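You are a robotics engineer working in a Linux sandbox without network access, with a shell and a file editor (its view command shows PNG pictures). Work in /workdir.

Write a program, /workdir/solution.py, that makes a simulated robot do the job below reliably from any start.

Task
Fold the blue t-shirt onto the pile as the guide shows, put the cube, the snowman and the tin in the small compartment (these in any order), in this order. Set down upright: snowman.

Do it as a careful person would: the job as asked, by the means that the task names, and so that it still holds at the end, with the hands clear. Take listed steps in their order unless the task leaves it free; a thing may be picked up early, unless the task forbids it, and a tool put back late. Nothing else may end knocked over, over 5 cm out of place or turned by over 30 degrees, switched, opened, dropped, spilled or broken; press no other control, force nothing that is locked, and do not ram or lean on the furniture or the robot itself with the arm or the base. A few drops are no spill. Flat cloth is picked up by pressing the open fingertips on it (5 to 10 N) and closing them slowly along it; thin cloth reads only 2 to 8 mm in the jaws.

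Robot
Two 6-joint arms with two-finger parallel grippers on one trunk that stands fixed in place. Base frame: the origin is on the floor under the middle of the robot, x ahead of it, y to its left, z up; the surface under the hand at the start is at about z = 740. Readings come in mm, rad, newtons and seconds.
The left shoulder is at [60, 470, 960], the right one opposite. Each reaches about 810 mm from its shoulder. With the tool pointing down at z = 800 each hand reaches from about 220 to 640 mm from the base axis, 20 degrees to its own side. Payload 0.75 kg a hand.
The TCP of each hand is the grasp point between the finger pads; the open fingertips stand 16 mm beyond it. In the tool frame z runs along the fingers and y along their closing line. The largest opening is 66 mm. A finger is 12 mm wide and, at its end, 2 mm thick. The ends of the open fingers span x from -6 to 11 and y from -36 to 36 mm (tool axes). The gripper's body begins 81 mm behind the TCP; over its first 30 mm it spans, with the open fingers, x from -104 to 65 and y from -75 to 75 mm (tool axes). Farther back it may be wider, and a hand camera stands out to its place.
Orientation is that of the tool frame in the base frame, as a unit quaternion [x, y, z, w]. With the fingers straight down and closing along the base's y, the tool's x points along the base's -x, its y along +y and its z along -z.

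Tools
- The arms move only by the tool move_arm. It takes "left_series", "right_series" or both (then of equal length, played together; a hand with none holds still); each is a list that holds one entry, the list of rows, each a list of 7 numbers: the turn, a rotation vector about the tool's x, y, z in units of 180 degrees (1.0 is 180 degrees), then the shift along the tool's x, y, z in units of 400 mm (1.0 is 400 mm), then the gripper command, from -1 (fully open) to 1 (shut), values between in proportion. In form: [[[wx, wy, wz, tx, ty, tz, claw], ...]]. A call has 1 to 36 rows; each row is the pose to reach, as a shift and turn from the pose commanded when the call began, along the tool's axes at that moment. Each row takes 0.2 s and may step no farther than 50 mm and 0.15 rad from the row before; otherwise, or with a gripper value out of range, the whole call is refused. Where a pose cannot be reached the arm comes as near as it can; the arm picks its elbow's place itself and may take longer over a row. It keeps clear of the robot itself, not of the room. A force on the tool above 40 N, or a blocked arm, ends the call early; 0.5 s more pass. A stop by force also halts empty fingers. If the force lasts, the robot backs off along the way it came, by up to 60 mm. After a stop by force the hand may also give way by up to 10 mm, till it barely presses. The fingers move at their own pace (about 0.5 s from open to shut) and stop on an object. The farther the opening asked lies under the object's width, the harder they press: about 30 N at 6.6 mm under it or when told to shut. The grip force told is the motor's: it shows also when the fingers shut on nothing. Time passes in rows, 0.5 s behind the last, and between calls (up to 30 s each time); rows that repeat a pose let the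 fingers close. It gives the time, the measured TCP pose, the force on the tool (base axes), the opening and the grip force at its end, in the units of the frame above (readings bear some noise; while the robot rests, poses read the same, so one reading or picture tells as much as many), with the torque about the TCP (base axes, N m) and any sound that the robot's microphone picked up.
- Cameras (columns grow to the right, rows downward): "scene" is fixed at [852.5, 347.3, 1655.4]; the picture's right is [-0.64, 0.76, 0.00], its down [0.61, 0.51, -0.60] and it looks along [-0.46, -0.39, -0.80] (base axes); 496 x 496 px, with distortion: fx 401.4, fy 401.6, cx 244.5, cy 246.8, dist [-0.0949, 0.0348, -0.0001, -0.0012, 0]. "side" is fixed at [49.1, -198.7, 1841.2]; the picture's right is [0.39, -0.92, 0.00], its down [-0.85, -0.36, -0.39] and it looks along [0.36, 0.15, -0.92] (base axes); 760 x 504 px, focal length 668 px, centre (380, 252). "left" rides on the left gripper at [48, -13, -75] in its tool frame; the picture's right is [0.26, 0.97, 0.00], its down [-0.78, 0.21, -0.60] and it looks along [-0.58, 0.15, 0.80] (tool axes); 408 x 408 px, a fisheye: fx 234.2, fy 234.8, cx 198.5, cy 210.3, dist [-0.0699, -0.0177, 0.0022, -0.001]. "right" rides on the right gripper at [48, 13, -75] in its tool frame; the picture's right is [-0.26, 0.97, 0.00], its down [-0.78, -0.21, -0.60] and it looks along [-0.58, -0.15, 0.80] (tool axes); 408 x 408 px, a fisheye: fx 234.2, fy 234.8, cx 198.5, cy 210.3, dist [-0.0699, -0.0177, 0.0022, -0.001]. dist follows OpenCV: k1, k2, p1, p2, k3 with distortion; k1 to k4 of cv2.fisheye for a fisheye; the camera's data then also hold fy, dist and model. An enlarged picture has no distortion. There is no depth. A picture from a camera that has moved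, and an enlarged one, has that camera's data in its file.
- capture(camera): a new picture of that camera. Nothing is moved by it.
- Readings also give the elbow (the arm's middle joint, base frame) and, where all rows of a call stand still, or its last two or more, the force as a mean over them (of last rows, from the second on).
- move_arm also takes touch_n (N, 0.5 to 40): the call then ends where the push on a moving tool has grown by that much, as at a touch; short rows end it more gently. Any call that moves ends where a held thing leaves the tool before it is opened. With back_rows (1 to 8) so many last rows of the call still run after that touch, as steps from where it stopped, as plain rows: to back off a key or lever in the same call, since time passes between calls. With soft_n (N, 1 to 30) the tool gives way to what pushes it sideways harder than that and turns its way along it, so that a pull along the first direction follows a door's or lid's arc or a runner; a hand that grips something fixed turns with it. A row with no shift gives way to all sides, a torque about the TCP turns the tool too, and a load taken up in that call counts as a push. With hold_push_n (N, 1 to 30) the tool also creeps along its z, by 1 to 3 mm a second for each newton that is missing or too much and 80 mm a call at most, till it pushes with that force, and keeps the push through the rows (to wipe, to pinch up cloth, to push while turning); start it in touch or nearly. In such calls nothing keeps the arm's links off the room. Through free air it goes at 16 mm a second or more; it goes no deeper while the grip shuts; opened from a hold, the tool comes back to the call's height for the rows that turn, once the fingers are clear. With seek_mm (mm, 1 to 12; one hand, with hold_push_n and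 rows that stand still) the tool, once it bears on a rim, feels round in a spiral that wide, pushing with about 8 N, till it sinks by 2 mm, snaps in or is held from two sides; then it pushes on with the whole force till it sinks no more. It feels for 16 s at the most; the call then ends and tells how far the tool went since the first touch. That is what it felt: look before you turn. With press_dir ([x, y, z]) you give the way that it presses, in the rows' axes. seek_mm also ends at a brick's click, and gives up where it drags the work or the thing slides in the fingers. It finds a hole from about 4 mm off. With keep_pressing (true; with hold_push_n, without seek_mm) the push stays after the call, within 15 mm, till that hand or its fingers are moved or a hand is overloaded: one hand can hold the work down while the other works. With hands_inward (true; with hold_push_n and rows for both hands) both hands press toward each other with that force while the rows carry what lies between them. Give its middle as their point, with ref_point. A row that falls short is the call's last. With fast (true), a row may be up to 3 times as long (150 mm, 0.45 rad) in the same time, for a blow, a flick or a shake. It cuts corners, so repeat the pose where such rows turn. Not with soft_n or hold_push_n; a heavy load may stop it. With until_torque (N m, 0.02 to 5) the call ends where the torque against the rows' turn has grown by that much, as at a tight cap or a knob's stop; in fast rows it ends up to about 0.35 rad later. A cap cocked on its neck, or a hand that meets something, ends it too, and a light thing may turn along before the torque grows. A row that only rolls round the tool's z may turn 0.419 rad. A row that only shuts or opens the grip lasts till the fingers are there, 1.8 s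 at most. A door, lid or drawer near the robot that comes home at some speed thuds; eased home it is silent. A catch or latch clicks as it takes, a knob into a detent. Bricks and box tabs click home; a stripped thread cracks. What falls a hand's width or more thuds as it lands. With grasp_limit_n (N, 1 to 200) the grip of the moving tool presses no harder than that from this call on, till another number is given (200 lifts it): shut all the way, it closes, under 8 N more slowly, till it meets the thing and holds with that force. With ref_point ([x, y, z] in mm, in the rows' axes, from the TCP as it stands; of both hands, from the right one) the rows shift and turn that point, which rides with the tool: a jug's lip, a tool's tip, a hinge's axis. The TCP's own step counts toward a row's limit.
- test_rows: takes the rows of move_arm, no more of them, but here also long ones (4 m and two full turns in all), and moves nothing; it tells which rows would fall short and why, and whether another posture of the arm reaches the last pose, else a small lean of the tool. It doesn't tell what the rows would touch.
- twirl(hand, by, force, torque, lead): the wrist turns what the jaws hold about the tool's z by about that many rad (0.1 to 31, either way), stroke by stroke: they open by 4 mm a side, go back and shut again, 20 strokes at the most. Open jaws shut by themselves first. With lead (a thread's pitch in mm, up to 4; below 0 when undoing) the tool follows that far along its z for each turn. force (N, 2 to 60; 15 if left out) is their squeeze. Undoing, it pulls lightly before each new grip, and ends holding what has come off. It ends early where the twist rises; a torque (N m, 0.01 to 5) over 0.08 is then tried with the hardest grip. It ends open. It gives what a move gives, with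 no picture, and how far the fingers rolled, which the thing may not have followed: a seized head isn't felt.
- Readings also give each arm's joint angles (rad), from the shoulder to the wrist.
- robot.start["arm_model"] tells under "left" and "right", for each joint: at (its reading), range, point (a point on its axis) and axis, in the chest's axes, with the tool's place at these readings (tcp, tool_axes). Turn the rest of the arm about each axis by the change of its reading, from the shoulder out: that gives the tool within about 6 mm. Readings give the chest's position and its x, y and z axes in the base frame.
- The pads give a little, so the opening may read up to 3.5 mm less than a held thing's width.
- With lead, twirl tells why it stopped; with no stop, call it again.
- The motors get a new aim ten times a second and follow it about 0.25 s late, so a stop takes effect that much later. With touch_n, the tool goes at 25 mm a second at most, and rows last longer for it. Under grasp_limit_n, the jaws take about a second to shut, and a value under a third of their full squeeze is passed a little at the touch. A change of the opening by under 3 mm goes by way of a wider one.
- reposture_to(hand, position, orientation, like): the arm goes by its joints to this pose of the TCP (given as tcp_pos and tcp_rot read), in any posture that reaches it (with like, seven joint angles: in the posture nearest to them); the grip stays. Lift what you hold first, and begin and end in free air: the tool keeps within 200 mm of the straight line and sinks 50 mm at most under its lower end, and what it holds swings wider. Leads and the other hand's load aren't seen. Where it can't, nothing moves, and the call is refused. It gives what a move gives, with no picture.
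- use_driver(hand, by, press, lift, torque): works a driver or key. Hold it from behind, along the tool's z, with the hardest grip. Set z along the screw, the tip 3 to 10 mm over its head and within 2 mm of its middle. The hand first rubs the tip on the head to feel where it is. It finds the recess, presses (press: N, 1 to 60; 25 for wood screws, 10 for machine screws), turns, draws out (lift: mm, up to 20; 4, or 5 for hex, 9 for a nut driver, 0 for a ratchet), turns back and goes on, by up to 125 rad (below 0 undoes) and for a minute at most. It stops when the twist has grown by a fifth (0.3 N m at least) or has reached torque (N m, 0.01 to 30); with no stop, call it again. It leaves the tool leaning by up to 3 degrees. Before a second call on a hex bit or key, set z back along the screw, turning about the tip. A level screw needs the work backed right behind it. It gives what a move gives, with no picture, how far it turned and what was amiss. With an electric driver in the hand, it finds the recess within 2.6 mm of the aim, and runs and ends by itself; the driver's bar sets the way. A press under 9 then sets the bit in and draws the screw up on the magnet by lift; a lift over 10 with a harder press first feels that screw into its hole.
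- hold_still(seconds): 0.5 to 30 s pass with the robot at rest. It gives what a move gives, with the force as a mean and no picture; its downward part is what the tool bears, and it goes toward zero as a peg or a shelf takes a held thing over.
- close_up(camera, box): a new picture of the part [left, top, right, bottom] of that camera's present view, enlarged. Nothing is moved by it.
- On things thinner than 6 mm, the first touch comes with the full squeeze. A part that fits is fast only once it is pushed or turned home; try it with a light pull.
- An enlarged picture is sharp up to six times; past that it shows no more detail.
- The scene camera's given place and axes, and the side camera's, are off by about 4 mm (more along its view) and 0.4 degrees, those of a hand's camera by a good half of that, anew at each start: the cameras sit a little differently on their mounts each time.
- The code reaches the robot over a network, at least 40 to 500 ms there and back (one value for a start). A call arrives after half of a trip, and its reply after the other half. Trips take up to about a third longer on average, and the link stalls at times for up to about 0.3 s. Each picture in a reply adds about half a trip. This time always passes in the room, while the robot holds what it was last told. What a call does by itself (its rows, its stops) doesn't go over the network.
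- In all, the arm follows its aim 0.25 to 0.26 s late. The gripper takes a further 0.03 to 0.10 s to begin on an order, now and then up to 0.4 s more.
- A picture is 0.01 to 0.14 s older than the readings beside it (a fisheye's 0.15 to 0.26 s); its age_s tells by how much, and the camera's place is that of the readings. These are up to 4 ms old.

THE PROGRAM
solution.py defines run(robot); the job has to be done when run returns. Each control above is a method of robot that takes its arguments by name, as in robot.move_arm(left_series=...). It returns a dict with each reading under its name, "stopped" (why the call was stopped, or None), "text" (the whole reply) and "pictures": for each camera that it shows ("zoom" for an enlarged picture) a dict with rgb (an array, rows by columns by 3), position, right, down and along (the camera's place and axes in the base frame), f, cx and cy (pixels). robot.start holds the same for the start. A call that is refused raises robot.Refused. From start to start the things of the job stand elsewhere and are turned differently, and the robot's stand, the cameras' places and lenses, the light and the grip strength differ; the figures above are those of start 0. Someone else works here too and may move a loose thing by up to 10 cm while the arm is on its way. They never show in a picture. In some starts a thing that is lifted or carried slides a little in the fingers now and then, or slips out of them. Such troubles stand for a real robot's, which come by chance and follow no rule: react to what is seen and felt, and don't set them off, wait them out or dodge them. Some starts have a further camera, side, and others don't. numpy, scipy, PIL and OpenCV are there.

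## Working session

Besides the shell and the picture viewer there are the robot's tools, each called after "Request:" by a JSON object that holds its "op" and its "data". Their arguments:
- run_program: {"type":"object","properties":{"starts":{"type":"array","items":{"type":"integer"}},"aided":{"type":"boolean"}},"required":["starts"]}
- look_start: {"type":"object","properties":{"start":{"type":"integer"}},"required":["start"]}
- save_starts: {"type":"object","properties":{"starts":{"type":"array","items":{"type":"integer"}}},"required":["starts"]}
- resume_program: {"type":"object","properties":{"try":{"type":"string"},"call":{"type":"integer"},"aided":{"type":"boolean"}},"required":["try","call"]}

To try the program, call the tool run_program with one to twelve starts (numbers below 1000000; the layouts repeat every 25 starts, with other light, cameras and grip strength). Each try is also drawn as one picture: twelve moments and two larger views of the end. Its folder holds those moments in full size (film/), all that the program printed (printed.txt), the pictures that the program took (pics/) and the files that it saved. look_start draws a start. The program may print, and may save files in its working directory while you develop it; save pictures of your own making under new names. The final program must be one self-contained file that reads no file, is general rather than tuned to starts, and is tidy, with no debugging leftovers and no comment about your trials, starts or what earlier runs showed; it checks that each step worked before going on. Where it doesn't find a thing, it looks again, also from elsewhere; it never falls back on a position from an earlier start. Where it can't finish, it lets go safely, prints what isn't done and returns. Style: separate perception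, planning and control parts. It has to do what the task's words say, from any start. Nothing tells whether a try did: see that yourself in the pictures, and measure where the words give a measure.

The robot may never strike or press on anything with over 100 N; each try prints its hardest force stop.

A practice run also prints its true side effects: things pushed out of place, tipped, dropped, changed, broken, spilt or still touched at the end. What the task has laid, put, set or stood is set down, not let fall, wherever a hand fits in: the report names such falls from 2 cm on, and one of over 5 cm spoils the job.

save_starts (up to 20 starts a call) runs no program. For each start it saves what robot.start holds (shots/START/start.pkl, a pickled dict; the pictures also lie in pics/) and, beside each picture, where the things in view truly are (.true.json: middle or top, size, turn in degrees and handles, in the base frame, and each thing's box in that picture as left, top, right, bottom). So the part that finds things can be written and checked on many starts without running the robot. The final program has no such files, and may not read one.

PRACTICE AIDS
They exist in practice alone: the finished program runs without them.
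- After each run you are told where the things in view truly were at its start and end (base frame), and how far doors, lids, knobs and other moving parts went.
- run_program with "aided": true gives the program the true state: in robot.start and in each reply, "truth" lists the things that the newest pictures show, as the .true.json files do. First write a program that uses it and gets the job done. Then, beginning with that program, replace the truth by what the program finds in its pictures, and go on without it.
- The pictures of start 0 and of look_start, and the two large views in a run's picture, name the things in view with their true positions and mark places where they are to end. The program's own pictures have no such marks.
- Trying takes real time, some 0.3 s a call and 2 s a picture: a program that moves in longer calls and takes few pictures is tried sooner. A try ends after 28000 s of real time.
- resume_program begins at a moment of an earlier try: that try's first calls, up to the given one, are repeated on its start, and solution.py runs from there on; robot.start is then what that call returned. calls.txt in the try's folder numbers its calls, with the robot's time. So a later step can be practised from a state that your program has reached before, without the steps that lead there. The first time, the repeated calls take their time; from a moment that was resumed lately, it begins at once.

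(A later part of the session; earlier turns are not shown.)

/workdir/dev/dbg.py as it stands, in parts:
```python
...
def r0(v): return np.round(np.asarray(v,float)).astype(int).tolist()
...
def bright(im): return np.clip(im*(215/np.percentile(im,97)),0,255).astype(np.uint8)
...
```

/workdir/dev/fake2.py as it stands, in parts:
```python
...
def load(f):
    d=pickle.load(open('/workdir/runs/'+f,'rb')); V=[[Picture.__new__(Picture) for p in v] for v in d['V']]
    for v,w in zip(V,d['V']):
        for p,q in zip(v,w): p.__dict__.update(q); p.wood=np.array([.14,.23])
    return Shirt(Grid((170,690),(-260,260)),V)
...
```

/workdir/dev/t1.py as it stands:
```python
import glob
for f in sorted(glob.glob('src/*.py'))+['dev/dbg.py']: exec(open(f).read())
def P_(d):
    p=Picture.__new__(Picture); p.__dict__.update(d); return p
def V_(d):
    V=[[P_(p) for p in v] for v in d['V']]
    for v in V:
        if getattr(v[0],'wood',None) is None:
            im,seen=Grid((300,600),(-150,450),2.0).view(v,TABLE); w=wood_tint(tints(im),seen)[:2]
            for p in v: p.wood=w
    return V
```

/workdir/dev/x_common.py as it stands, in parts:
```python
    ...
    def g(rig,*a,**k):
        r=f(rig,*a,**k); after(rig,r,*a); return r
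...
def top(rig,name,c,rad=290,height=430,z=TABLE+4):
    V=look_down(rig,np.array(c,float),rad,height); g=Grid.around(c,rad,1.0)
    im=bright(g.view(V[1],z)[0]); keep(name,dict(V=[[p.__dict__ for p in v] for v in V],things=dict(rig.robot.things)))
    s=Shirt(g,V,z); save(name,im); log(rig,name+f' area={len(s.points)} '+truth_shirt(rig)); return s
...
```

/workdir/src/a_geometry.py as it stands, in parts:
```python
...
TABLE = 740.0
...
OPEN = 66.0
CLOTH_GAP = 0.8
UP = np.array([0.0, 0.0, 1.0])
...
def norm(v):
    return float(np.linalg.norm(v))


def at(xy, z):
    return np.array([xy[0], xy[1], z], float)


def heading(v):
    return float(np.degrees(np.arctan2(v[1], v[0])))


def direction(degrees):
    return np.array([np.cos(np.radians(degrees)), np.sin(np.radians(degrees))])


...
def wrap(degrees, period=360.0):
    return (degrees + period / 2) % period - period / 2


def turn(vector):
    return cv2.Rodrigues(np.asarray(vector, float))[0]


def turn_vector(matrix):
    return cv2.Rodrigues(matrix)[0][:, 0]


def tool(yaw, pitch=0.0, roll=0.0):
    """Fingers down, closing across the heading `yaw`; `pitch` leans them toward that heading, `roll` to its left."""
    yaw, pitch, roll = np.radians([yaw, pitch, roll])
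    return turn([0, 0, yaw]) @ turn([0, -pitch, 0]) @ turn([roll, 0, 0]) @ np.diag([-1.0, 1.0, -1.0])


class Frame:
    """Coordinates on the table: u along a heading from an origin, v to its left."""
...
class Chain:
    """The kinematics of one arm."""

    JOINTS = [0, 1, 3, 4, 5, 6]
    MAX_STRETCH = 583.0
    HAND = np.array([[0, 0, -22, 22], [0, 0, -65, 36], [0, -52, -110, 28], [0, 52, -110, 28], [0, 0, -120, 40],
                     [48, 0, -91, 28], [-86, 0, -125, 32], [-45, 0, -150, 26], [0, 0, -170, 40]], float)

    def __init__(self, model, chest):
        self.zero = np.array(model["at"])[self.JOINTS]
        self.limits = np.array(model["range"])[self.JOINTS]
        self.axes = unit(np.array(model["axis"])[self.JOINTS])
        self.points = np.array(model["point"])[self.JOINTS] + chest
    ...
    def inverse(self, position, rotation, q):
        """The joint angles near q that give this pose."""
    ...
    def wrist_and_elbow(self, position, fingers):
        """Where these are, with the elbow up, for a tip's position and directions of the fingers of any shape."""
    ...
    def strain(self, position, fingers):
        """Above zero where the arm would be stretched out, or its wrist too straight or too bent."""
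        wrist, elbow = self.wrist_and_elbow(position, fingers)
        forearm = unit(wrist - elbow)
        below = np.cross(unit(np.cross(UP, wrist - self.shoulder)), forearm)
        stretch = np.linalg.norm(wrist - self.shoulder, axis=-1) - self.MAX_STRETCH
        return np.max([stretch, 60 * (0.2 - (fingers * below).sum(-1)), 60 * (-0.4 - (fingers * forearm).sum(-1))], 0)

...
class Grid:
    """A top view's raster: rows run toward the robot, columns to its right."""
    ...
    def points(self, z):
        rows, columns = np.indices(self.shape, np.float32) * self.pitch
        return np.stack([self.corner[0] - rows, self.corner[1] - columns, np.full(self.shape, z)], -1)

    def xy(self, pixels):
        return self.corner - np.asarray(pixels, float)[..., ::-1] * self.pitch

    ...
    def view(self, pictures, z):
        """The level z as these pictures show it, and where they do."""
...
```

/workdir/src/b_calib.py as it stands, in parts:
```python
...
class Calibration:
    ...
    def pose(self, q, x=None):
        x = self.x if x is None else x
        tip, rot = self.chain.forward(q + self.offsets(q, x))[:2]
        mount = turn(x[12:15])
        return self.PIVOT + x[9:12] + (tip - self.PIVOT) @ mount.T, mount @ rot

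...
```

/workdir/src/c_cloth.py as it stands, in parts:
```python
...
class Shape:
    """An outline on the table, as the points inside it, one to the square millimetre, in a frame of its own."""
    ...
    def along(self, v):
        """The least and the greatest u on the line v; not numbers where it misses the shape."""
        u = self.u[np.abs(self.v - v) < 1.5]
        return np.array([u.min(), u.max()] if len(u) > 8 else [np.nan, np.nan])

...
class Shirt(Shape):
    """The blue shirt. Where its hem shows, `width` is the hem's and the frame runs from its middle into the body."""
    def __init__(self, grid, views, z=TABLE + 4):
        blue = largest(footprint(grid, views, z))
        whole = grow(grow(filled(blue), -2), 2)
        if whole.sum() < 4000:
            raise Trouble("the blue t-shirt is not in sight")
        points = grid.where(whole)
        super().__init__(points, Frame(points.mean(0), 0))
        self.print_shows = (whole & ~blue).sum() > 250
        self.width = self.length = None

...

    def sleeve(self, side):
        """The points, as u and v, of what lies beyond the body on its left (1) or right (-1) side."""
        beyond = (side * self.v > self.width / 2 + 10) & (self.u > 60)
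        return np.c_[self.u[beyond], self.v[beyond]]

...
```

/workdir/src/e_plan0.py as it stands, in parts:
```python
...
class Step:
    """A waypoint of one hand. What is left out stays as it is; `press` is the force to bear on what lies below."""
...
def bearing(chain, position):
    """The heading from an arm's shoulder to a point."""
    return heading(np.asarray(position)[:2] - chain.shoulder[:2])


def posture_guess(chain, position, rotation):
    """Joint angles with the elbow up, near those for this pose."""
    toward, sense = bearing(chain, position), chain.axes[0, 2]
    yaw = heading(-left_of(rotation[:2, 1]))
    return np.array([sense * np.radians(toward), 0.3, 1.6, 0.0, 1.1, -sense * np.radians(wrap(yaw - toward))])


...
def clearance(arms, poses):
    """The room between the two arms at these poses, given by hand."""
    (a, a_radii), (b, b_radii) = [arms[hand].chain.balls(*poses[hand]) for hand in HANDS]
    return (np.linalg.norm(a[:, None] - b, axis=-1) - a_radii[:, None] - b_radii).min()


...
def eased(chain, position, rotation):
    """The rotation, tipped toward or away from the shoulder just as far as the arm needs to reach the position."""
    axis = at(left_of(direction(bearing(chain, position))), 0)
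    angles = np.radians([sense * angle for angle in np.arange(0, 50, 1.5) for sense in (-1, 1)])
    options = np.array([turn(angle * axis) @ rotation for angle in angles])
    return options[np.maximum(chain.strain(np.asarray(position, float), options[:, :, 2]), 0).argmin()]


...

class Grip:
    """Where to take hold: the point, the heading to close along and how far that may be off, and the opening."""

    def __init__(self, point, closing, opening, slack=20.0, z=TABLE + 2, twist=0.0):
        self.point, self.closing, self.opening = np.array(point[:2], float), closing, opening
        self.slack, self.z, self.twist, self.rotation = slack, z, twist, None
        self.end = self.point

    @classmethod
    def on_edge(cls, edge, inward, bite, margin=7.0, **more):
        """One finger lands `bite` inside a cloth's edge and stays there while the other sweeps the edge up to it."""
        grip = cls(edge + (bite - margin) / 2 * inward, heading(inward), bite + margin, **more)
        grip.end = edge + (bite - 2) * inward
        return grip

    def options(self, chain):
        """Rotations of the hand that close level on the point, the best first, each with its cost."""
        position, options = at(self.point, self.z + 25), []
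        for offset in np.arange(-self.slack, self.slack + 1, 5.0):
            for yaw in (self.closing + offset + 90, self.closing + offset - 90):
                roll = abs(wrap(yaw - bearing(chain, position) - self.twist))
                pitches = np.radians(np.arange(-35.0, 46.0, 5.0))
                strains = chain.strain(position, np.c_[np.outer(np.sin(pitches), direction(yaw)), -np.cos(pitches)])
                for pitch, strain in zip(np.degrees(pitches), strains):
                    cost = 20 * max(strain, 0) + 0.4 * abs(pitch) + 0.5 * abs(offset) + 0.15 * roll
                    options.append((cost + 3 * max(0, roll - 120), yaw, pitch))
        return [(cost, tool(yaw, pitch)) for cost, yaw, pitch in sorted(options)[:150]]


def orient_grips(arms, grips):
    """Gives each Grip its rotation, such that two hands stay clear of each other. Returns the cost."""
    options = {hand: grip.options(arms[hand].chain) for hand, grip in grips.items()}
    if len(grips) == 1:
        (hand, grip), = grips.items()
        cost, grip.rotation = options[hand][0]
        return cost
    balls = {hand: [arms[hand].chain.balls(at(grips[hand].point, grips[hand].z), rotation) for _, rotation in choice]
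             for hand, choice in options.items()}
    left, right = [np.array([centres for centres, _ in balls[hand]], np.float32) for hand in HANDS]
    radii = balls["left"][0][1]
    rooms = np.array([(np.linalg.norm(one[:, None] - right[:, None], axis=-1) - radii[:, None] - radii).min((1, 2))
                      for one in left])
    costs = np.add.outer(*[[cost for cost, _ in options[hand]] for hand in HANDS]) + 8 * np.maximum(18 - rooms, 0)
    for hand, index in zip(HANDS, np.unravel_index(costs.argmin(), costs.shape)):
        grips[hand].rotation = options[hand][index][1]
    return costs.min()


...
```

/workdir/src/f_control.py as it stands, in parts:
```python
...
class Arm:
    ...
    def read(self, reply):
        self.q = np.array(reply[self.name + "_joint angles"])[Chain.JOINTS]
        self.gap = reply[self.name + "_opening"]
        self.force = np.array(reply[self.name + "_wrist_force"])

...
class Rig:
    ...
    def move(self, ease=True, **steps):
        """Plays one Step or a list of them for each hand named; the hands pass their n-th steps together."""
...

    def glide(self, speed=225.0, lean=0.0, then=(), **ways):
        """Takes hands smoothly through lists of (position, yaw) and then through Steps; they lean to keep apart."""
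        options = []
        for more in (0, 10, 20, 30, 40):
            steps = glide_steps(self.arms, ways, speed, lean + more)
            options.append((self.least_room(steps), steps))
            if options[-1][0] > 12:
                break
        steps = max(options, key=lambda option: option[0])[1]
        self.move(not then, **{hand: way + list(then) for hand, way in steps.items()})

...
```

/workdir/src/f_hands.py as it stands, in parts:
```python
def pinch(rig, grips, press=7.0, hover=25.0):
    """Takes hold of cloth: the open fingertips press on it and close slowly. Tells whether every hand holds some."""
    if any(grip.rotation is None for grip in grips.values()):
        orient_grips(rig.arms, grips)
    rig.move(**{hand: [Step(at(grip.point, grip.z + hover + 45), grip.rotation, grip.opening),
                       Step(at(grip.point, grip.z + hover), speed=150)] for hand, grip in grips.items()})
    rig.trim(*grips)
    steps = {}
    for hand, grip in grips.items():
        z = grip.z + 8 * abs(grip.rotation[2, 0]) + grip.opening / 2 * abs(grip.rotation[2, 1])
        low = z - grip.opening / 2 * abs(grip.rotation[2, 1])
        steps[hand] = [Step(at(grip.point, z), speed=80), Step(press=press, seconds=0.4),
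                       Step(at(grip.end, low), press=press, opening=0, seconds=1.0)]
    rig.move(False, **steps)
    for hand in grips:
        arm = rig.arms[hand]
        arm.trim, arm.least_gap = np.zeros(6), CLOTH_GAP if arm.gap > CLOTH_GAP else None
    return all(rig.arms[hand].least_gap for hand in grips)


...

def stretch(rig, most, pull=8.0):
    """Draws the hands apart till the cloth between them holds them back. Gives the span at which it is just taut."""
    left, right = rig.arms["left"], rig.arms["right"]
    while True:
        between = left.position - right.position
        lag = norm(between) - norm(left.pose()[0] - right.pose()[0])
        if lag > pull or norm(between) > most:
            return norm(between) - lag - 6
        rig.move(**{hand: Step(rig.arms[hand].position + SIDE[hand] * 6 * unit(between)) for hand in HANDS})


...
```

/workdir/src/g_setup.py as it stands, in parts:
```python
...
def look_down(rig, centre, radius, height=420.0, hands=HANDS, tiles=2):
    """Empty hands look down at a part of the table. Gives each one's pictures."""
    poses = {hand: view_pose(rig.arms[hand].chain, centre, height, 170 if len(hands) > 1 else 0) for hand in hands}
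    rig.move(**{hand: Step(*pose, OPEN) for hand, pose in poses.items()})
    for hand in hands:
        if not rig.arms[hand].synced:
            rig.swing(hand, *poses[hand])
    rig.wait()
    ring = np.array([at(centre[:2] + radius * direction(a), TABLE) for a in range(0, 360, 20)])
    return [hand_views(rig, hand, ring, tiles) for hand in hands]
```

View /workdir/tmp/m.png

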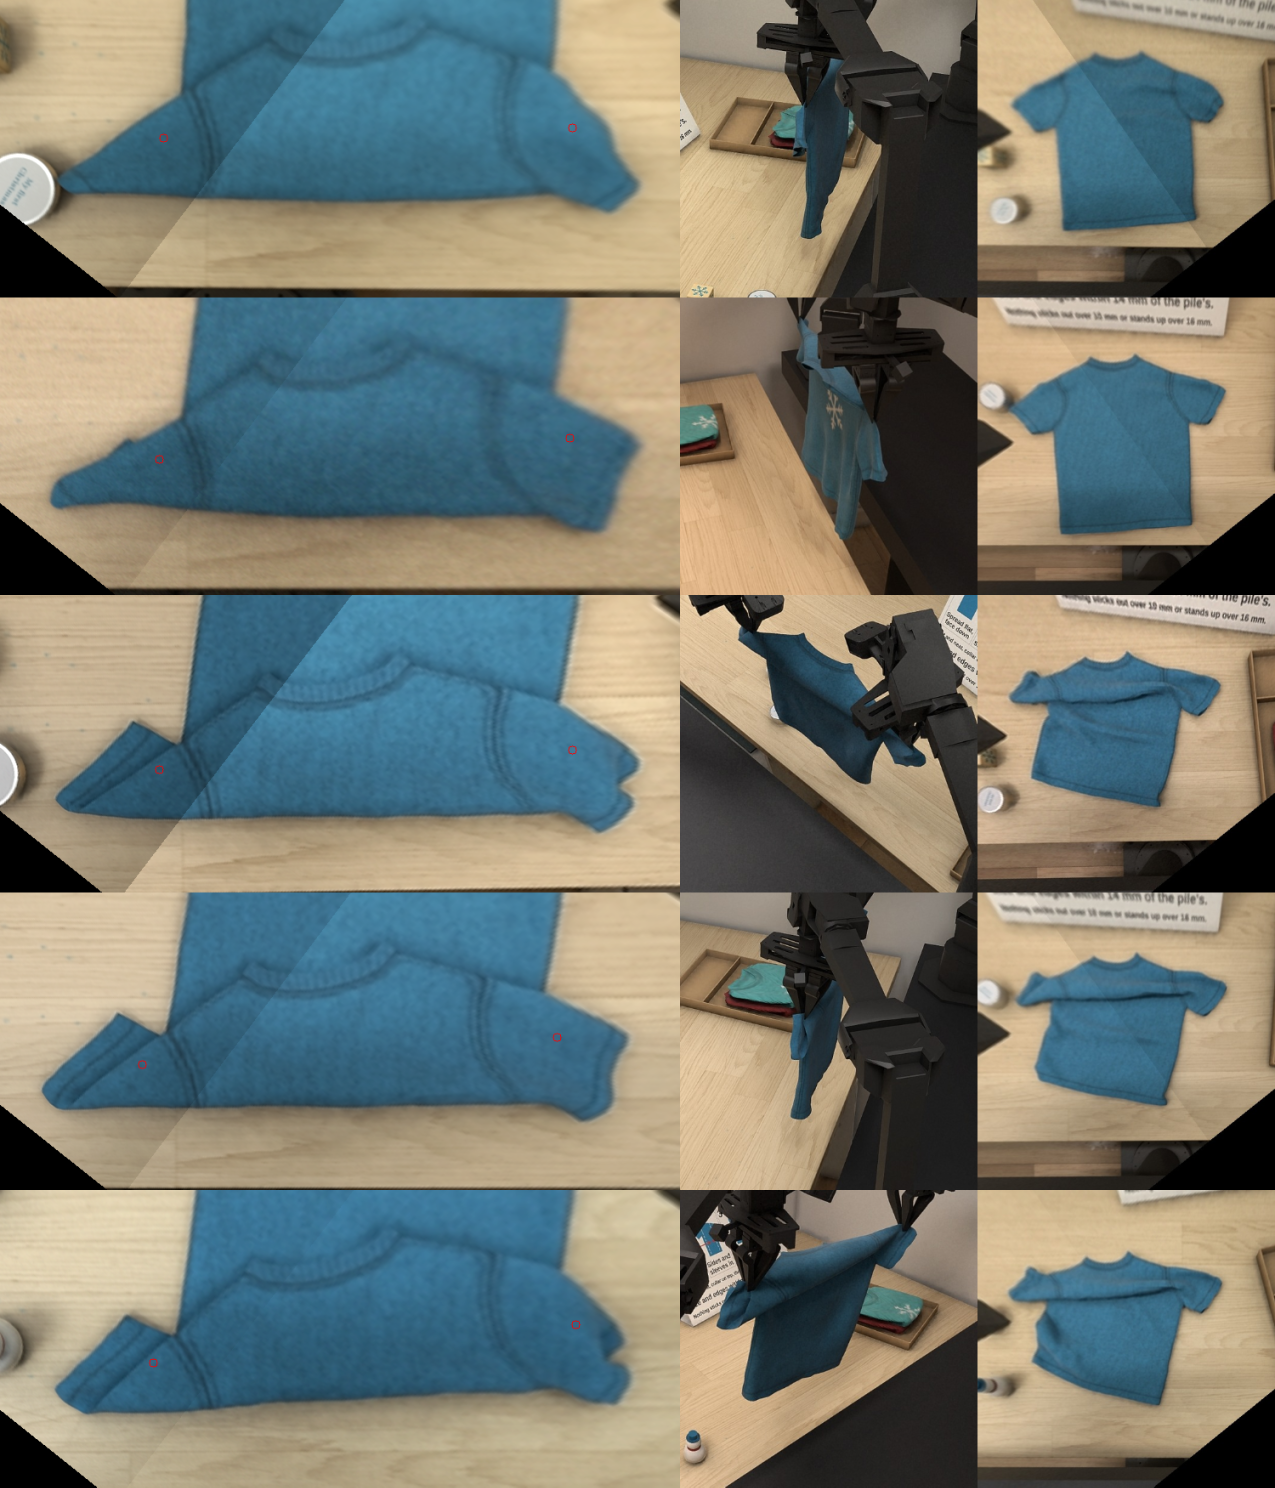

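View /workdir/tmp/n.png

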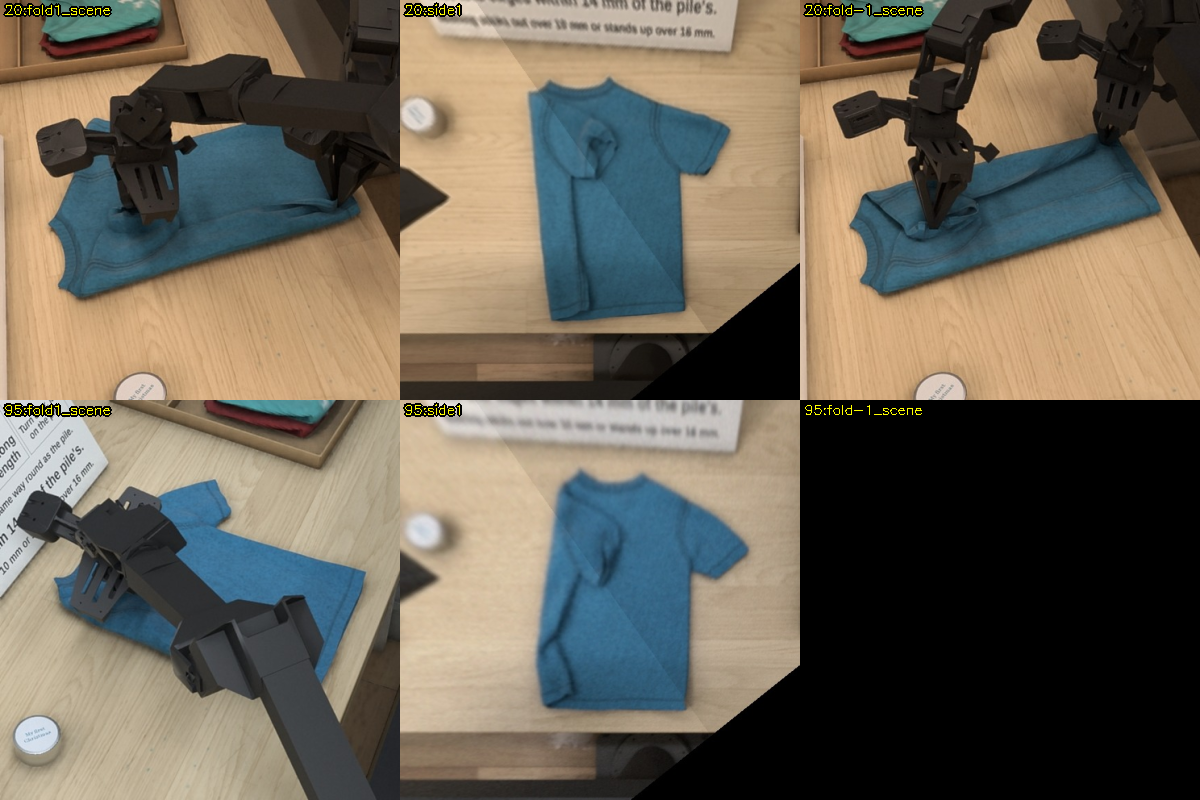

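```bash
cd /workdir
tail -8 runs/012_start45/calls.txt | cut -c1-300; grep "sides\|^hem" runs/012_start20/log.txt; grep "pinch True\|folded" runs/012_start20/log.txt | tail -4 | sed 's/ rot=\[[^]]*\]//g' | cut -c1-300; python3 - <<'E'
exec(open('dev/t1.py').read())
s=pickle.load(open('shots/3/start.pkl','rb')); c=Chain(s['arm_model']['right'],np.array(s['chest position'])); print(np.degrees(c.limits).round(), c.shoulder,c.upper_arm,c.forearm,c.hand_length,c.points[0])
for p,R in (([285,120,742],tool(10,30)),([285,120,742],tool(67,30)),([285,120,742],tool(10,45))):
    q=c.inverse(np.array(p,float),R,posture_guess(c,p,R)); w,e=c.wrist_and_elbow(np.array(p,float),R[:,2]); print(np.degrees(q).round(),np.degrees(np.arcsin((e-c.shoulder)[2]/c.upper_arm)).round(1),c.strain(np.array(p,float),R[:,2]))
ims=[]
for n in (20,95):
    d=pickle.load(open(f'runs/012_start{n}/side1.pkl','rb')); V=V_(d); g=Grid((240,620),(-60,130),0.5)
    ims+=[bright(g.view(v,750)[0]) for v in V]
cv2.imwrite('tmp/m.png',np.hstack(ims)[...,::-1])
E
```

```text
14 13.5 s close_up
15 13.9 s close_up
16 14.2 s close_up
17 17.1 s move_arm
18 20.1 s move_arm
19 24.0 s move_arm
20 31.8 s move_arm
21 33.1 s hold_still
hem False False False
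hem [507, -38, 174, 254, 227] [3206, 2917] False
hem [265, -1, 4, 256, 335] [4522, 4199] False
sides [[-121, 70], [-121, 72], [-123, 73], [-124, 75], [-124, 75], [-181, 77], [-198, 78], [-101, 79]]
    side_fold(rig,s,F,-1,variant,5); s=top(rig,'side2',c); s.set_frame(F); note('sides',[r0(np.nan_to_num(s.across(u))) for u in range(15,310,40)])
[59 t=95.2 real=549] pinch True yaw4/lean0 yaw34/lean15 | l aim=[495, 201, 742] d=[0.8, 2.7, -0.5] F=[-6, 4, 5] gap=1.9 q=[32, 46, 78, 0, 54, 39] | r aim=[277, 105, 744] d=[-7.0, 1.5, -0.2] F=[2, 10, 3] gap=3.3 q=[74, 60, 50, -14, 57, 45]
[60 t=98.7 real=580] folded | l aim=[508, -9, 752] d=[2.7, -0.7, 2.5] F=[-6, 7, 2] gap=1.9 q=[47, 61, 47, 0, 48, 55] | r aim=[280, 57, 750] d=[0.3, 1.4, 0.8] F=[0, 1, 2] gap=3.3 q=[72, 50, 71, -15, 47, 46]
[71 t=114.1 real=641] pinch True yaw4/lean0 yaw-27/lean15 | r aim=[523, -161, 742] d=[0.8, -5.1, -1.4] F=[-4, -5, 5] gap=3.7 q=[35, 56, 58, -3, 65, 33] | l aim=[285, -99, 744] d=[-5.2, -1.4, -0.2] F=[2, -10, 1] gap=3.0 q=[73, 60, 51, -12, 58, 54]
[72 t=117.5 real=672] folded | r aim=[511, 26, 757] d=[3.2, 1.7, 2.2] F=[-8, -9, 2] gap=3.7 q=[49, 64, 42, -4, 48, 47] | l aim=[283, -63, 750] d=[-1.6, 1.0, -1.1] F=[-1, 3, 3] gap=3.0 q=[72, 51, 68, -14, 49, 56]
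[[-175.  175.]
 [-104.   70.]
 [   2.  178.]
 [-175.  175.]
 [-105.  126.]
 [-175.  175.]] [  60. -470.  960.] 305.84162568231284 300.048329440442 215.75439866967238 [  60.  -470.   911.9]
[ 78.  67.  42. -31.  63.  81.] 12.1 1.3124940230816264
[70. 52. 71. -3. 26.  5.] 26.3 -14.556489455520433
[ 82.  66.  50. -51.  60.  98.] 12.4 -10.80075245193791
```

View /workdir/tmp/m.png

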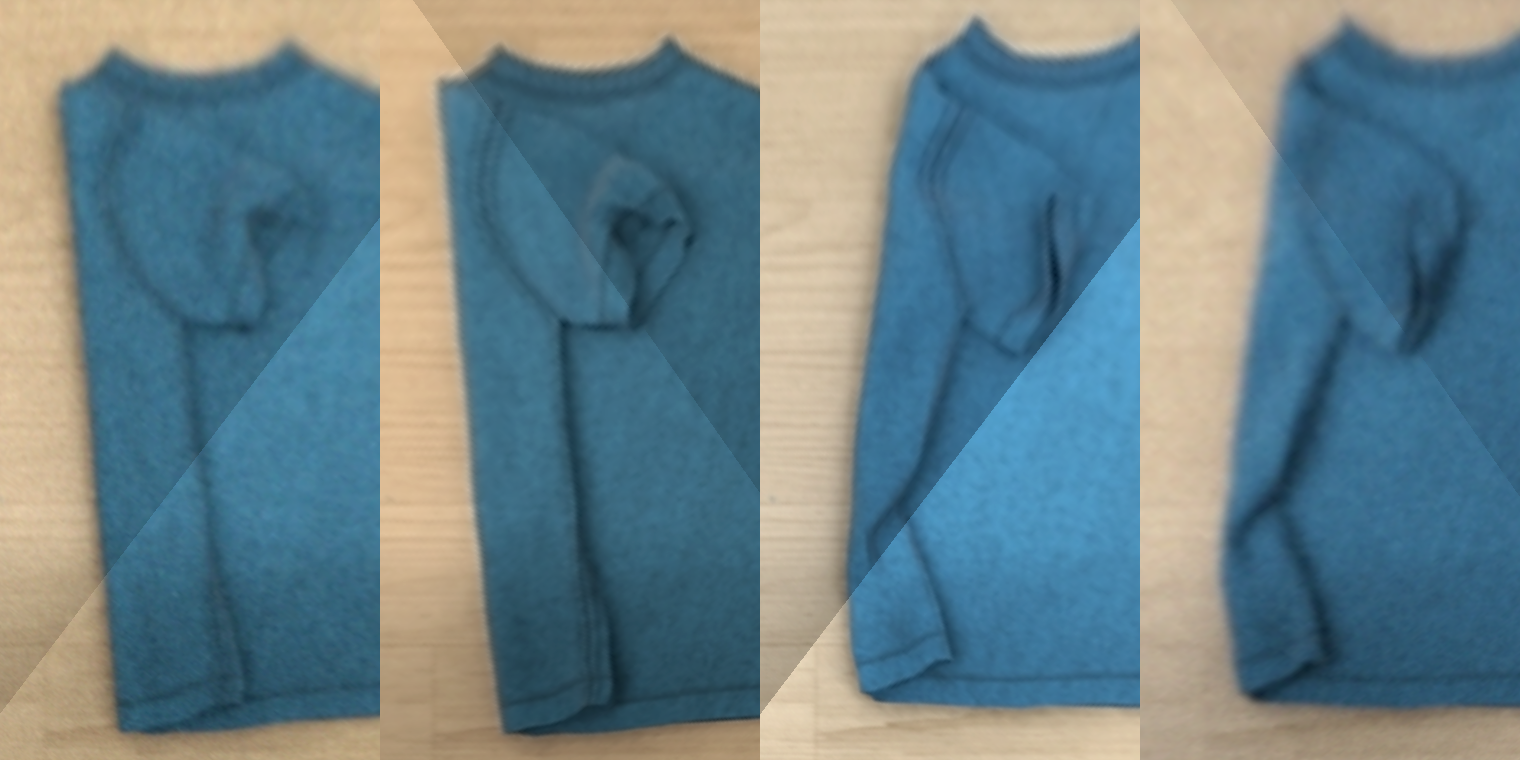

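```bash
cd /workdir; cat > dev/ed.py <<'E'
def sub(f,a,b,n=1):
    s=open('/workdir/'+f).read(); assert a in s,(f,a); open('/workdir/'+f,'w').write(s.replace(a,b,n))
def between(f,a,b,new):
    s=open('/workdir/'+f).read(); i=s.index(a); j=s.index(b,i+1) if b else len(s); open('/workdir/'+f,'w').write(s[:i]+new+s[j:])
E
python3 - <<'E'
exec(open('dev/ed.py').read())
sub('src/a_geometry.py','CLOTH_GAP = 0.8','CLOTH_GAP = 0.25')
sub('src/a_geometry.py','''        return np.max([stretch, 60 * (0.2 - (fingers * below).sum(-1)), 60 * (-0.4 - (fingers * forearm).sum(-1))], 0)''',
'''        stoop = (self.shoulder[2] + self.MIN_ELBOW_RISE - elbow[..., 2]) / 2
        straight, bent = 0.2 - (fingers * below).sum(-1), -0.4 - (fingers * forearm).sum(-1)
        return np.max([stretch, stoop, 60 * straight, 60 * bent], 0)''')
sub('src/a_geometry.py','MAX_STRETCH = 583.0','MAX_STRETCH, MIN_ELBOW_RISE = 583.0, 76.0')
sub('src/a_geometry.py','would be stretched out, or','would be stretched out or stoop too low, or')
between('src/e_plan0.py','class Grip:','def orient_grips','''class Grip:
    """Where to take hold: the point, the heading to close along and how far that may be off, and the opening.

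    With `scoop` the fingers slant toward that heading by so many degrees. The hand goes on to `end` as it closes.
    """

    def __init__(self, point, closing, opening, slack=20.0, z=TABLE + 2, scoop=0.0, yaw=None):
        self.point, self.closing, self.opening = np.array(point[:2], float), closing, opening
        self.slack, self.z, self.scoop, self.yaw = slack, z, scoop, yaw
        self.end, self.rotation = self.point, None

    @classmethod
    def on_edge(cls, edge, inward, bite, margin=7.0, **more):
        """One finger lands `bite` inside a cloth's edge and stays there while the other sweeps the edge up to it."""
        grip = cls(edge + (bite - margin) / 2 * inward, heading(inward), bite + margin, **more)
        grip.opening /= np.cos(np.radians(grip.scoop))
        grip.end = edge + (bite - 2) * inward
        return grip

    def options(self, chain):
        """Rotations of the hand for this grip, the best first, each with its cost."""
        position, options = at(self.point, self.z), []
        pitches = np.arange(-35.0, 46.0, 5.0)
        for offset in np.arange(-self.slack, self.slack + 1, 5.0):
            slant = turn(-np.radians(self.scoop) * at(direction(self.closing + offset + 90), 0))
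            for yaw in (self.closing + offset + 90, self.closing + offset - 90):
                if self.yaw is not None and abs(wrap(yaw - self.yaw)) > 90:
                    continue
                roll = abs(wrap(yaw - bearing(chain, position)))
                fingers = np.c_[np.outer(np.sin(np.radians(pitches)), direction(yaw)), -np.cos(np.radians(pitches))]
                for pitch, strain in zip(pitches, chain.strain(position, fingers @ slant.T)):
                    cost = 20 * max(strain, 0) + 0.4 * abs(pitch) + 0.5 * abs(offset) + 0.15 * roll
                    options.append((cost + 3 * max(0, roll - 120), yaw, pitch, slant))
        options.sort(key=lambda option: option[0])
        return [(cost, slant @ tool(yaw, pitch)) for cost, yaw, pitch, slant in options[:150]]


''')
sub('src/f_control.py','''    def glide(self''','''    def travel(self, **steps):
        """Takes empty hands to a Step each: together, or one after the other where they would come too close."""
        def crowding(order):
            poses, total = {hand: (arm.position, arm.rotation) for hand, arm in self.arms.items()}, 0.0
            for group in order:
                starts = dict(poses)
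                for u in np.linspace(0.1, 1, 10):
                    for hand in group:
                        (position, rotation), step = starts[hand], steps[hand]
                        poses[hand] = (position + u * (step.position - position),
                                       rotation @ turn(u * turn_vector(rotation.T @ step.rotation)))
                    total = max(total, 30 - clearance(self.arms, poses))
            return total + 3 * len(order)

        hands = list(steps)
        for group in min([hands], [[hand] for hand in hands], [[hand] for hand in hands[::-1]], key=crowding):
            self.move(**{hand: steps[hand] for hand in group})

    def glide(self''')
sub('src/g_setup.py','rig.move(**{hand: Step(*pose, OPEN)','rig.travel(**{hand: Step(*pose, OPEN)')
between('src/f_hands.py','    rig.move(**{hand: [Step(at(grip.point, grip.z + hover + 45)','    rig.trim','''    rig.travel(**{hand: Step(at(grip.point, grip.z + hover + 45), grip.rotation, grip.opening)
                  for hand, grip in grips.items()})
    rig.move(**{hand: Step(at(grip.point, grip.z + hover), speed=150) for hand, grip in grips.items()})
''')
sub('src/f_hands.py','def stretch(','''def lay_off(rig, onward, opening=36.0):
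    """Lets go of laid cloth: one finger stays while the other opens the way `onward`, so the edge can unroll there."""
    steps = {}
    for hand, way in onward.items():
        arm = rig.arms[hand]
        free = arm.position + at(way * opening / 2, 2)
        arm.least_gap = None
        steps[hand] = [Step(position, eased(arm.chain, position, arm.rotation), opening, speed=120, seconds=0.6)
                       for position in (free, free + at(way * 5, 55))]
    rig.move(**steps)


def stretch(''')
sub('src/c_cloth.py','''    def sleeve(self''','''    def collar(self):
        """Where the outline shows the neck between sloping shoulders: the outline in a frame that points out of it."""
        outline = self.outline.astype(np.float32)
        corners = cv2.convexHull(outline, returnPoints=False)[:, 0]
        for a, b in zip(corners, np.roll(corners, -1)):
            chord = outline[b] - outline[a]
            if 60 < norm(chord) < 100:
                shape = Shape(self.points, Frame((outline[a] + outline[b]) / 2, heading(chord) - 90))
                dip, *shoulders = [-shape.along(v)[1] for v in (0, -90, 90)]
                if 6 < dip < 26 and all(12 < drop < 55 for drop in shoulders):
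                    return shape
        return None

    def sleeve(self''')
sub('src/c_cloth.py','''        self.print_shows''','''        contours, _ = cv2.findContours(whole.astype(np.uint8), cv2.RETR_EXTERNAL, cv2.CHAIN_APPROX_NONE)
        self.outline = grid.xy(max(contours, key=len)[:, 0])
        self.print_shows''')
E
cat > dev/v6.py <<'E'
exec(open('dev/t1.py').read())
for f in sorted(glob.glob('runs/012_start*/top[1-4].pkl')):
    d=pickle.load(open(f,'rb')); V=V_(d); s=Shirt(Grid((150,720),(-290,290)),V); c=s.collar()
    if c: print(f[9:-4],r0([*c.frame.origin,c.frame.angle]),r0([-c.along(v)[1] for v in (0,-90,90)]),r0(d['things']['blue baby t-shirt']['neck']))
E
python3 dev/v6.py
python3 - <<'E'
exec(open('/workdir/dev/t1.py').read())
import json
for n in range(25):
    T={}
    for f in glob.glob(f'/workdir/shots/{n}/pics/*.true.json'):
        d=json.load(open(f))
        for t in (d if isinstance(d,list) else d.get('things',d)): T[t['name']]=t
    g=T.get('folding guide'); h=T.get('brown gift hamper'); s=T['blue baby t-shirt']
    print(n,'guide',g and (r0(g['centre'][:2]),g['yaw']+90),'hamper',h and (r0(h['centre'][:2]),h['yaw']+90),'heap',r0(s['centre'][:2]),[r0(T[k]['centre'][:2]) for k in ('cube','snowman','tin') if k in T])
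E
```

```text
start20/top2 [598, 26, 3] [11, 25, 23] [593, 25, 742]
start22/top2 [587, 22, 3] [13, 25, 24] [572, 17, 742]
start28/top2 [610, 15, 1] [11, 23, 23] [602, 32, 742]
start3/top2 [616, 16, 1] [11, 20, 23] [592, 15, 742]
start47/top2 [582, 36, 7] [13, 25, 19] [566, 46, 742]
start53/top2 [592, 38, 6] [14, 28, 22] [587, 27, 742]
start70/top2 [588, 22, 4] [11, 25, 21] [586, 9, 742]
start72/top2 [589, 16, 0] [14, 23, 24] [578, 6, 742]
start72/top3 [368, 43, -196] [9, 12, 31] [400, 121, 747]
start72/top4 [458, 101, 36] [11, 25, 23] [451, 89, 742]
start78/top2 [592, 36, 7] [12, 28, 20] [579, 43, 742]
start95/top3 [602, -14, 1] [15, 25, 26] [596, -9, 742]
start97/top2 [590, 32, 5] [12, 26, 22] [586, 22, 742]
0 guide ([718, 19], 14.0) hamper ([456, -377], -18.0) heap [438, 39] [[342, 300], [516, 293], [523, 126]]
1 guide None hamper ([499, -397], -26.0) heap [435, -105] [[404, 295], [294, 238], [444, 97]]
2 guide None hamper None heap [510, -116] [[433, 159], [462, 319], [561, 71]]
3 guide ([758, -106], -8.0) hamper ([441, -369], 5.0) heap [404, -33] [[403, 265], [402, 355], [314, 231]]
4 guide None hamper ([483, -377], 8.0) heap [531, -68] [[463, 177], [352, 106], [580, 320]]
5 guide None hamper ([468, -399], 10.0) heap [485, -51] [[298, 136], [566, 354], [531, 209]]
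6 guide None hamper ([466, -473], 4.0) heap [514, -40] [[564, 110], [416, 139], [500, 186]]
7 guide None hamper None heap [577, -95] [[657, 213], [512, 175], [431, 135]]
8 guide None hamper ([543, -472], 4.0) heap [637, -142] [[547, 265], [501, 137], [619, 44]]
9 guide None hamper ([432, -458], 2.0) heap [491, -120] [[445, 156], [395, 307], [602, 177]]
10 guide None hamper ([459, -381], -4.0) heap [427, -124] [[530, 238], [594, 25], [321, 318]]
11 guide None hamper ([510, -289], 4.0) heap [391, -52] [[342, 267], [344, 181], [524, 141]]
12 guide None hamper None heap [576, -44] [[621, 335], [479, 160], [457, 302]]
13 guide None hamper ([459, -405], 13.0) heap [391, -77] [[518, 152], [620, 350], [419, 248]]
14 guide None hamper None heap [437, -101] [[354, 255], [292, 80], [566, 189]]
15 guide None hamper ([468, -379], -8.0) heap [476, -65] [[486, 120], [576, 121], [356, 293]]
16 guide None hamper ([471, -377], 10.0) heap [493, -101] [[282, 168], [314, 95], [318, -21]]
17 guide None hamper ([456, -397], 8.0) heap [454, -122] [[345, 152], [279, 281], [460, 188]]
18 guide ([783, -121], -9.0) hamper ([447, -459], -22.0) heap [415, -122] [[301, -15], [425, 164], [493, 85]]
19 guide ([722, -98], 3.0) hamper ([428, -338], -7.0) heap [360, 12] [[404, 313], [572, 273], [317, 142]]
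20 guide ([750, 15], -3.0) hamper ([533, -410], -4.0) heap [393, -76] [[380, 339], [547, 331], [518, 245]]
21 guide None hamper ([514, -328], 21.0) heap [389, -43] [[561, 304], [325, 228], [344, 148]]
22 guide None hamper None heap [345, -30] [[456, 418], [324, 251], [450, 270]]
23 guide None hamper ([505, -383], 3.0) heap [462, -92] [[621, 65], [470, 228], [542, 105]]
24 guide None hamper ([450, -310], -19.0) heap [503, -9] [[408, 302], [467, 260], [465, 392]]
```

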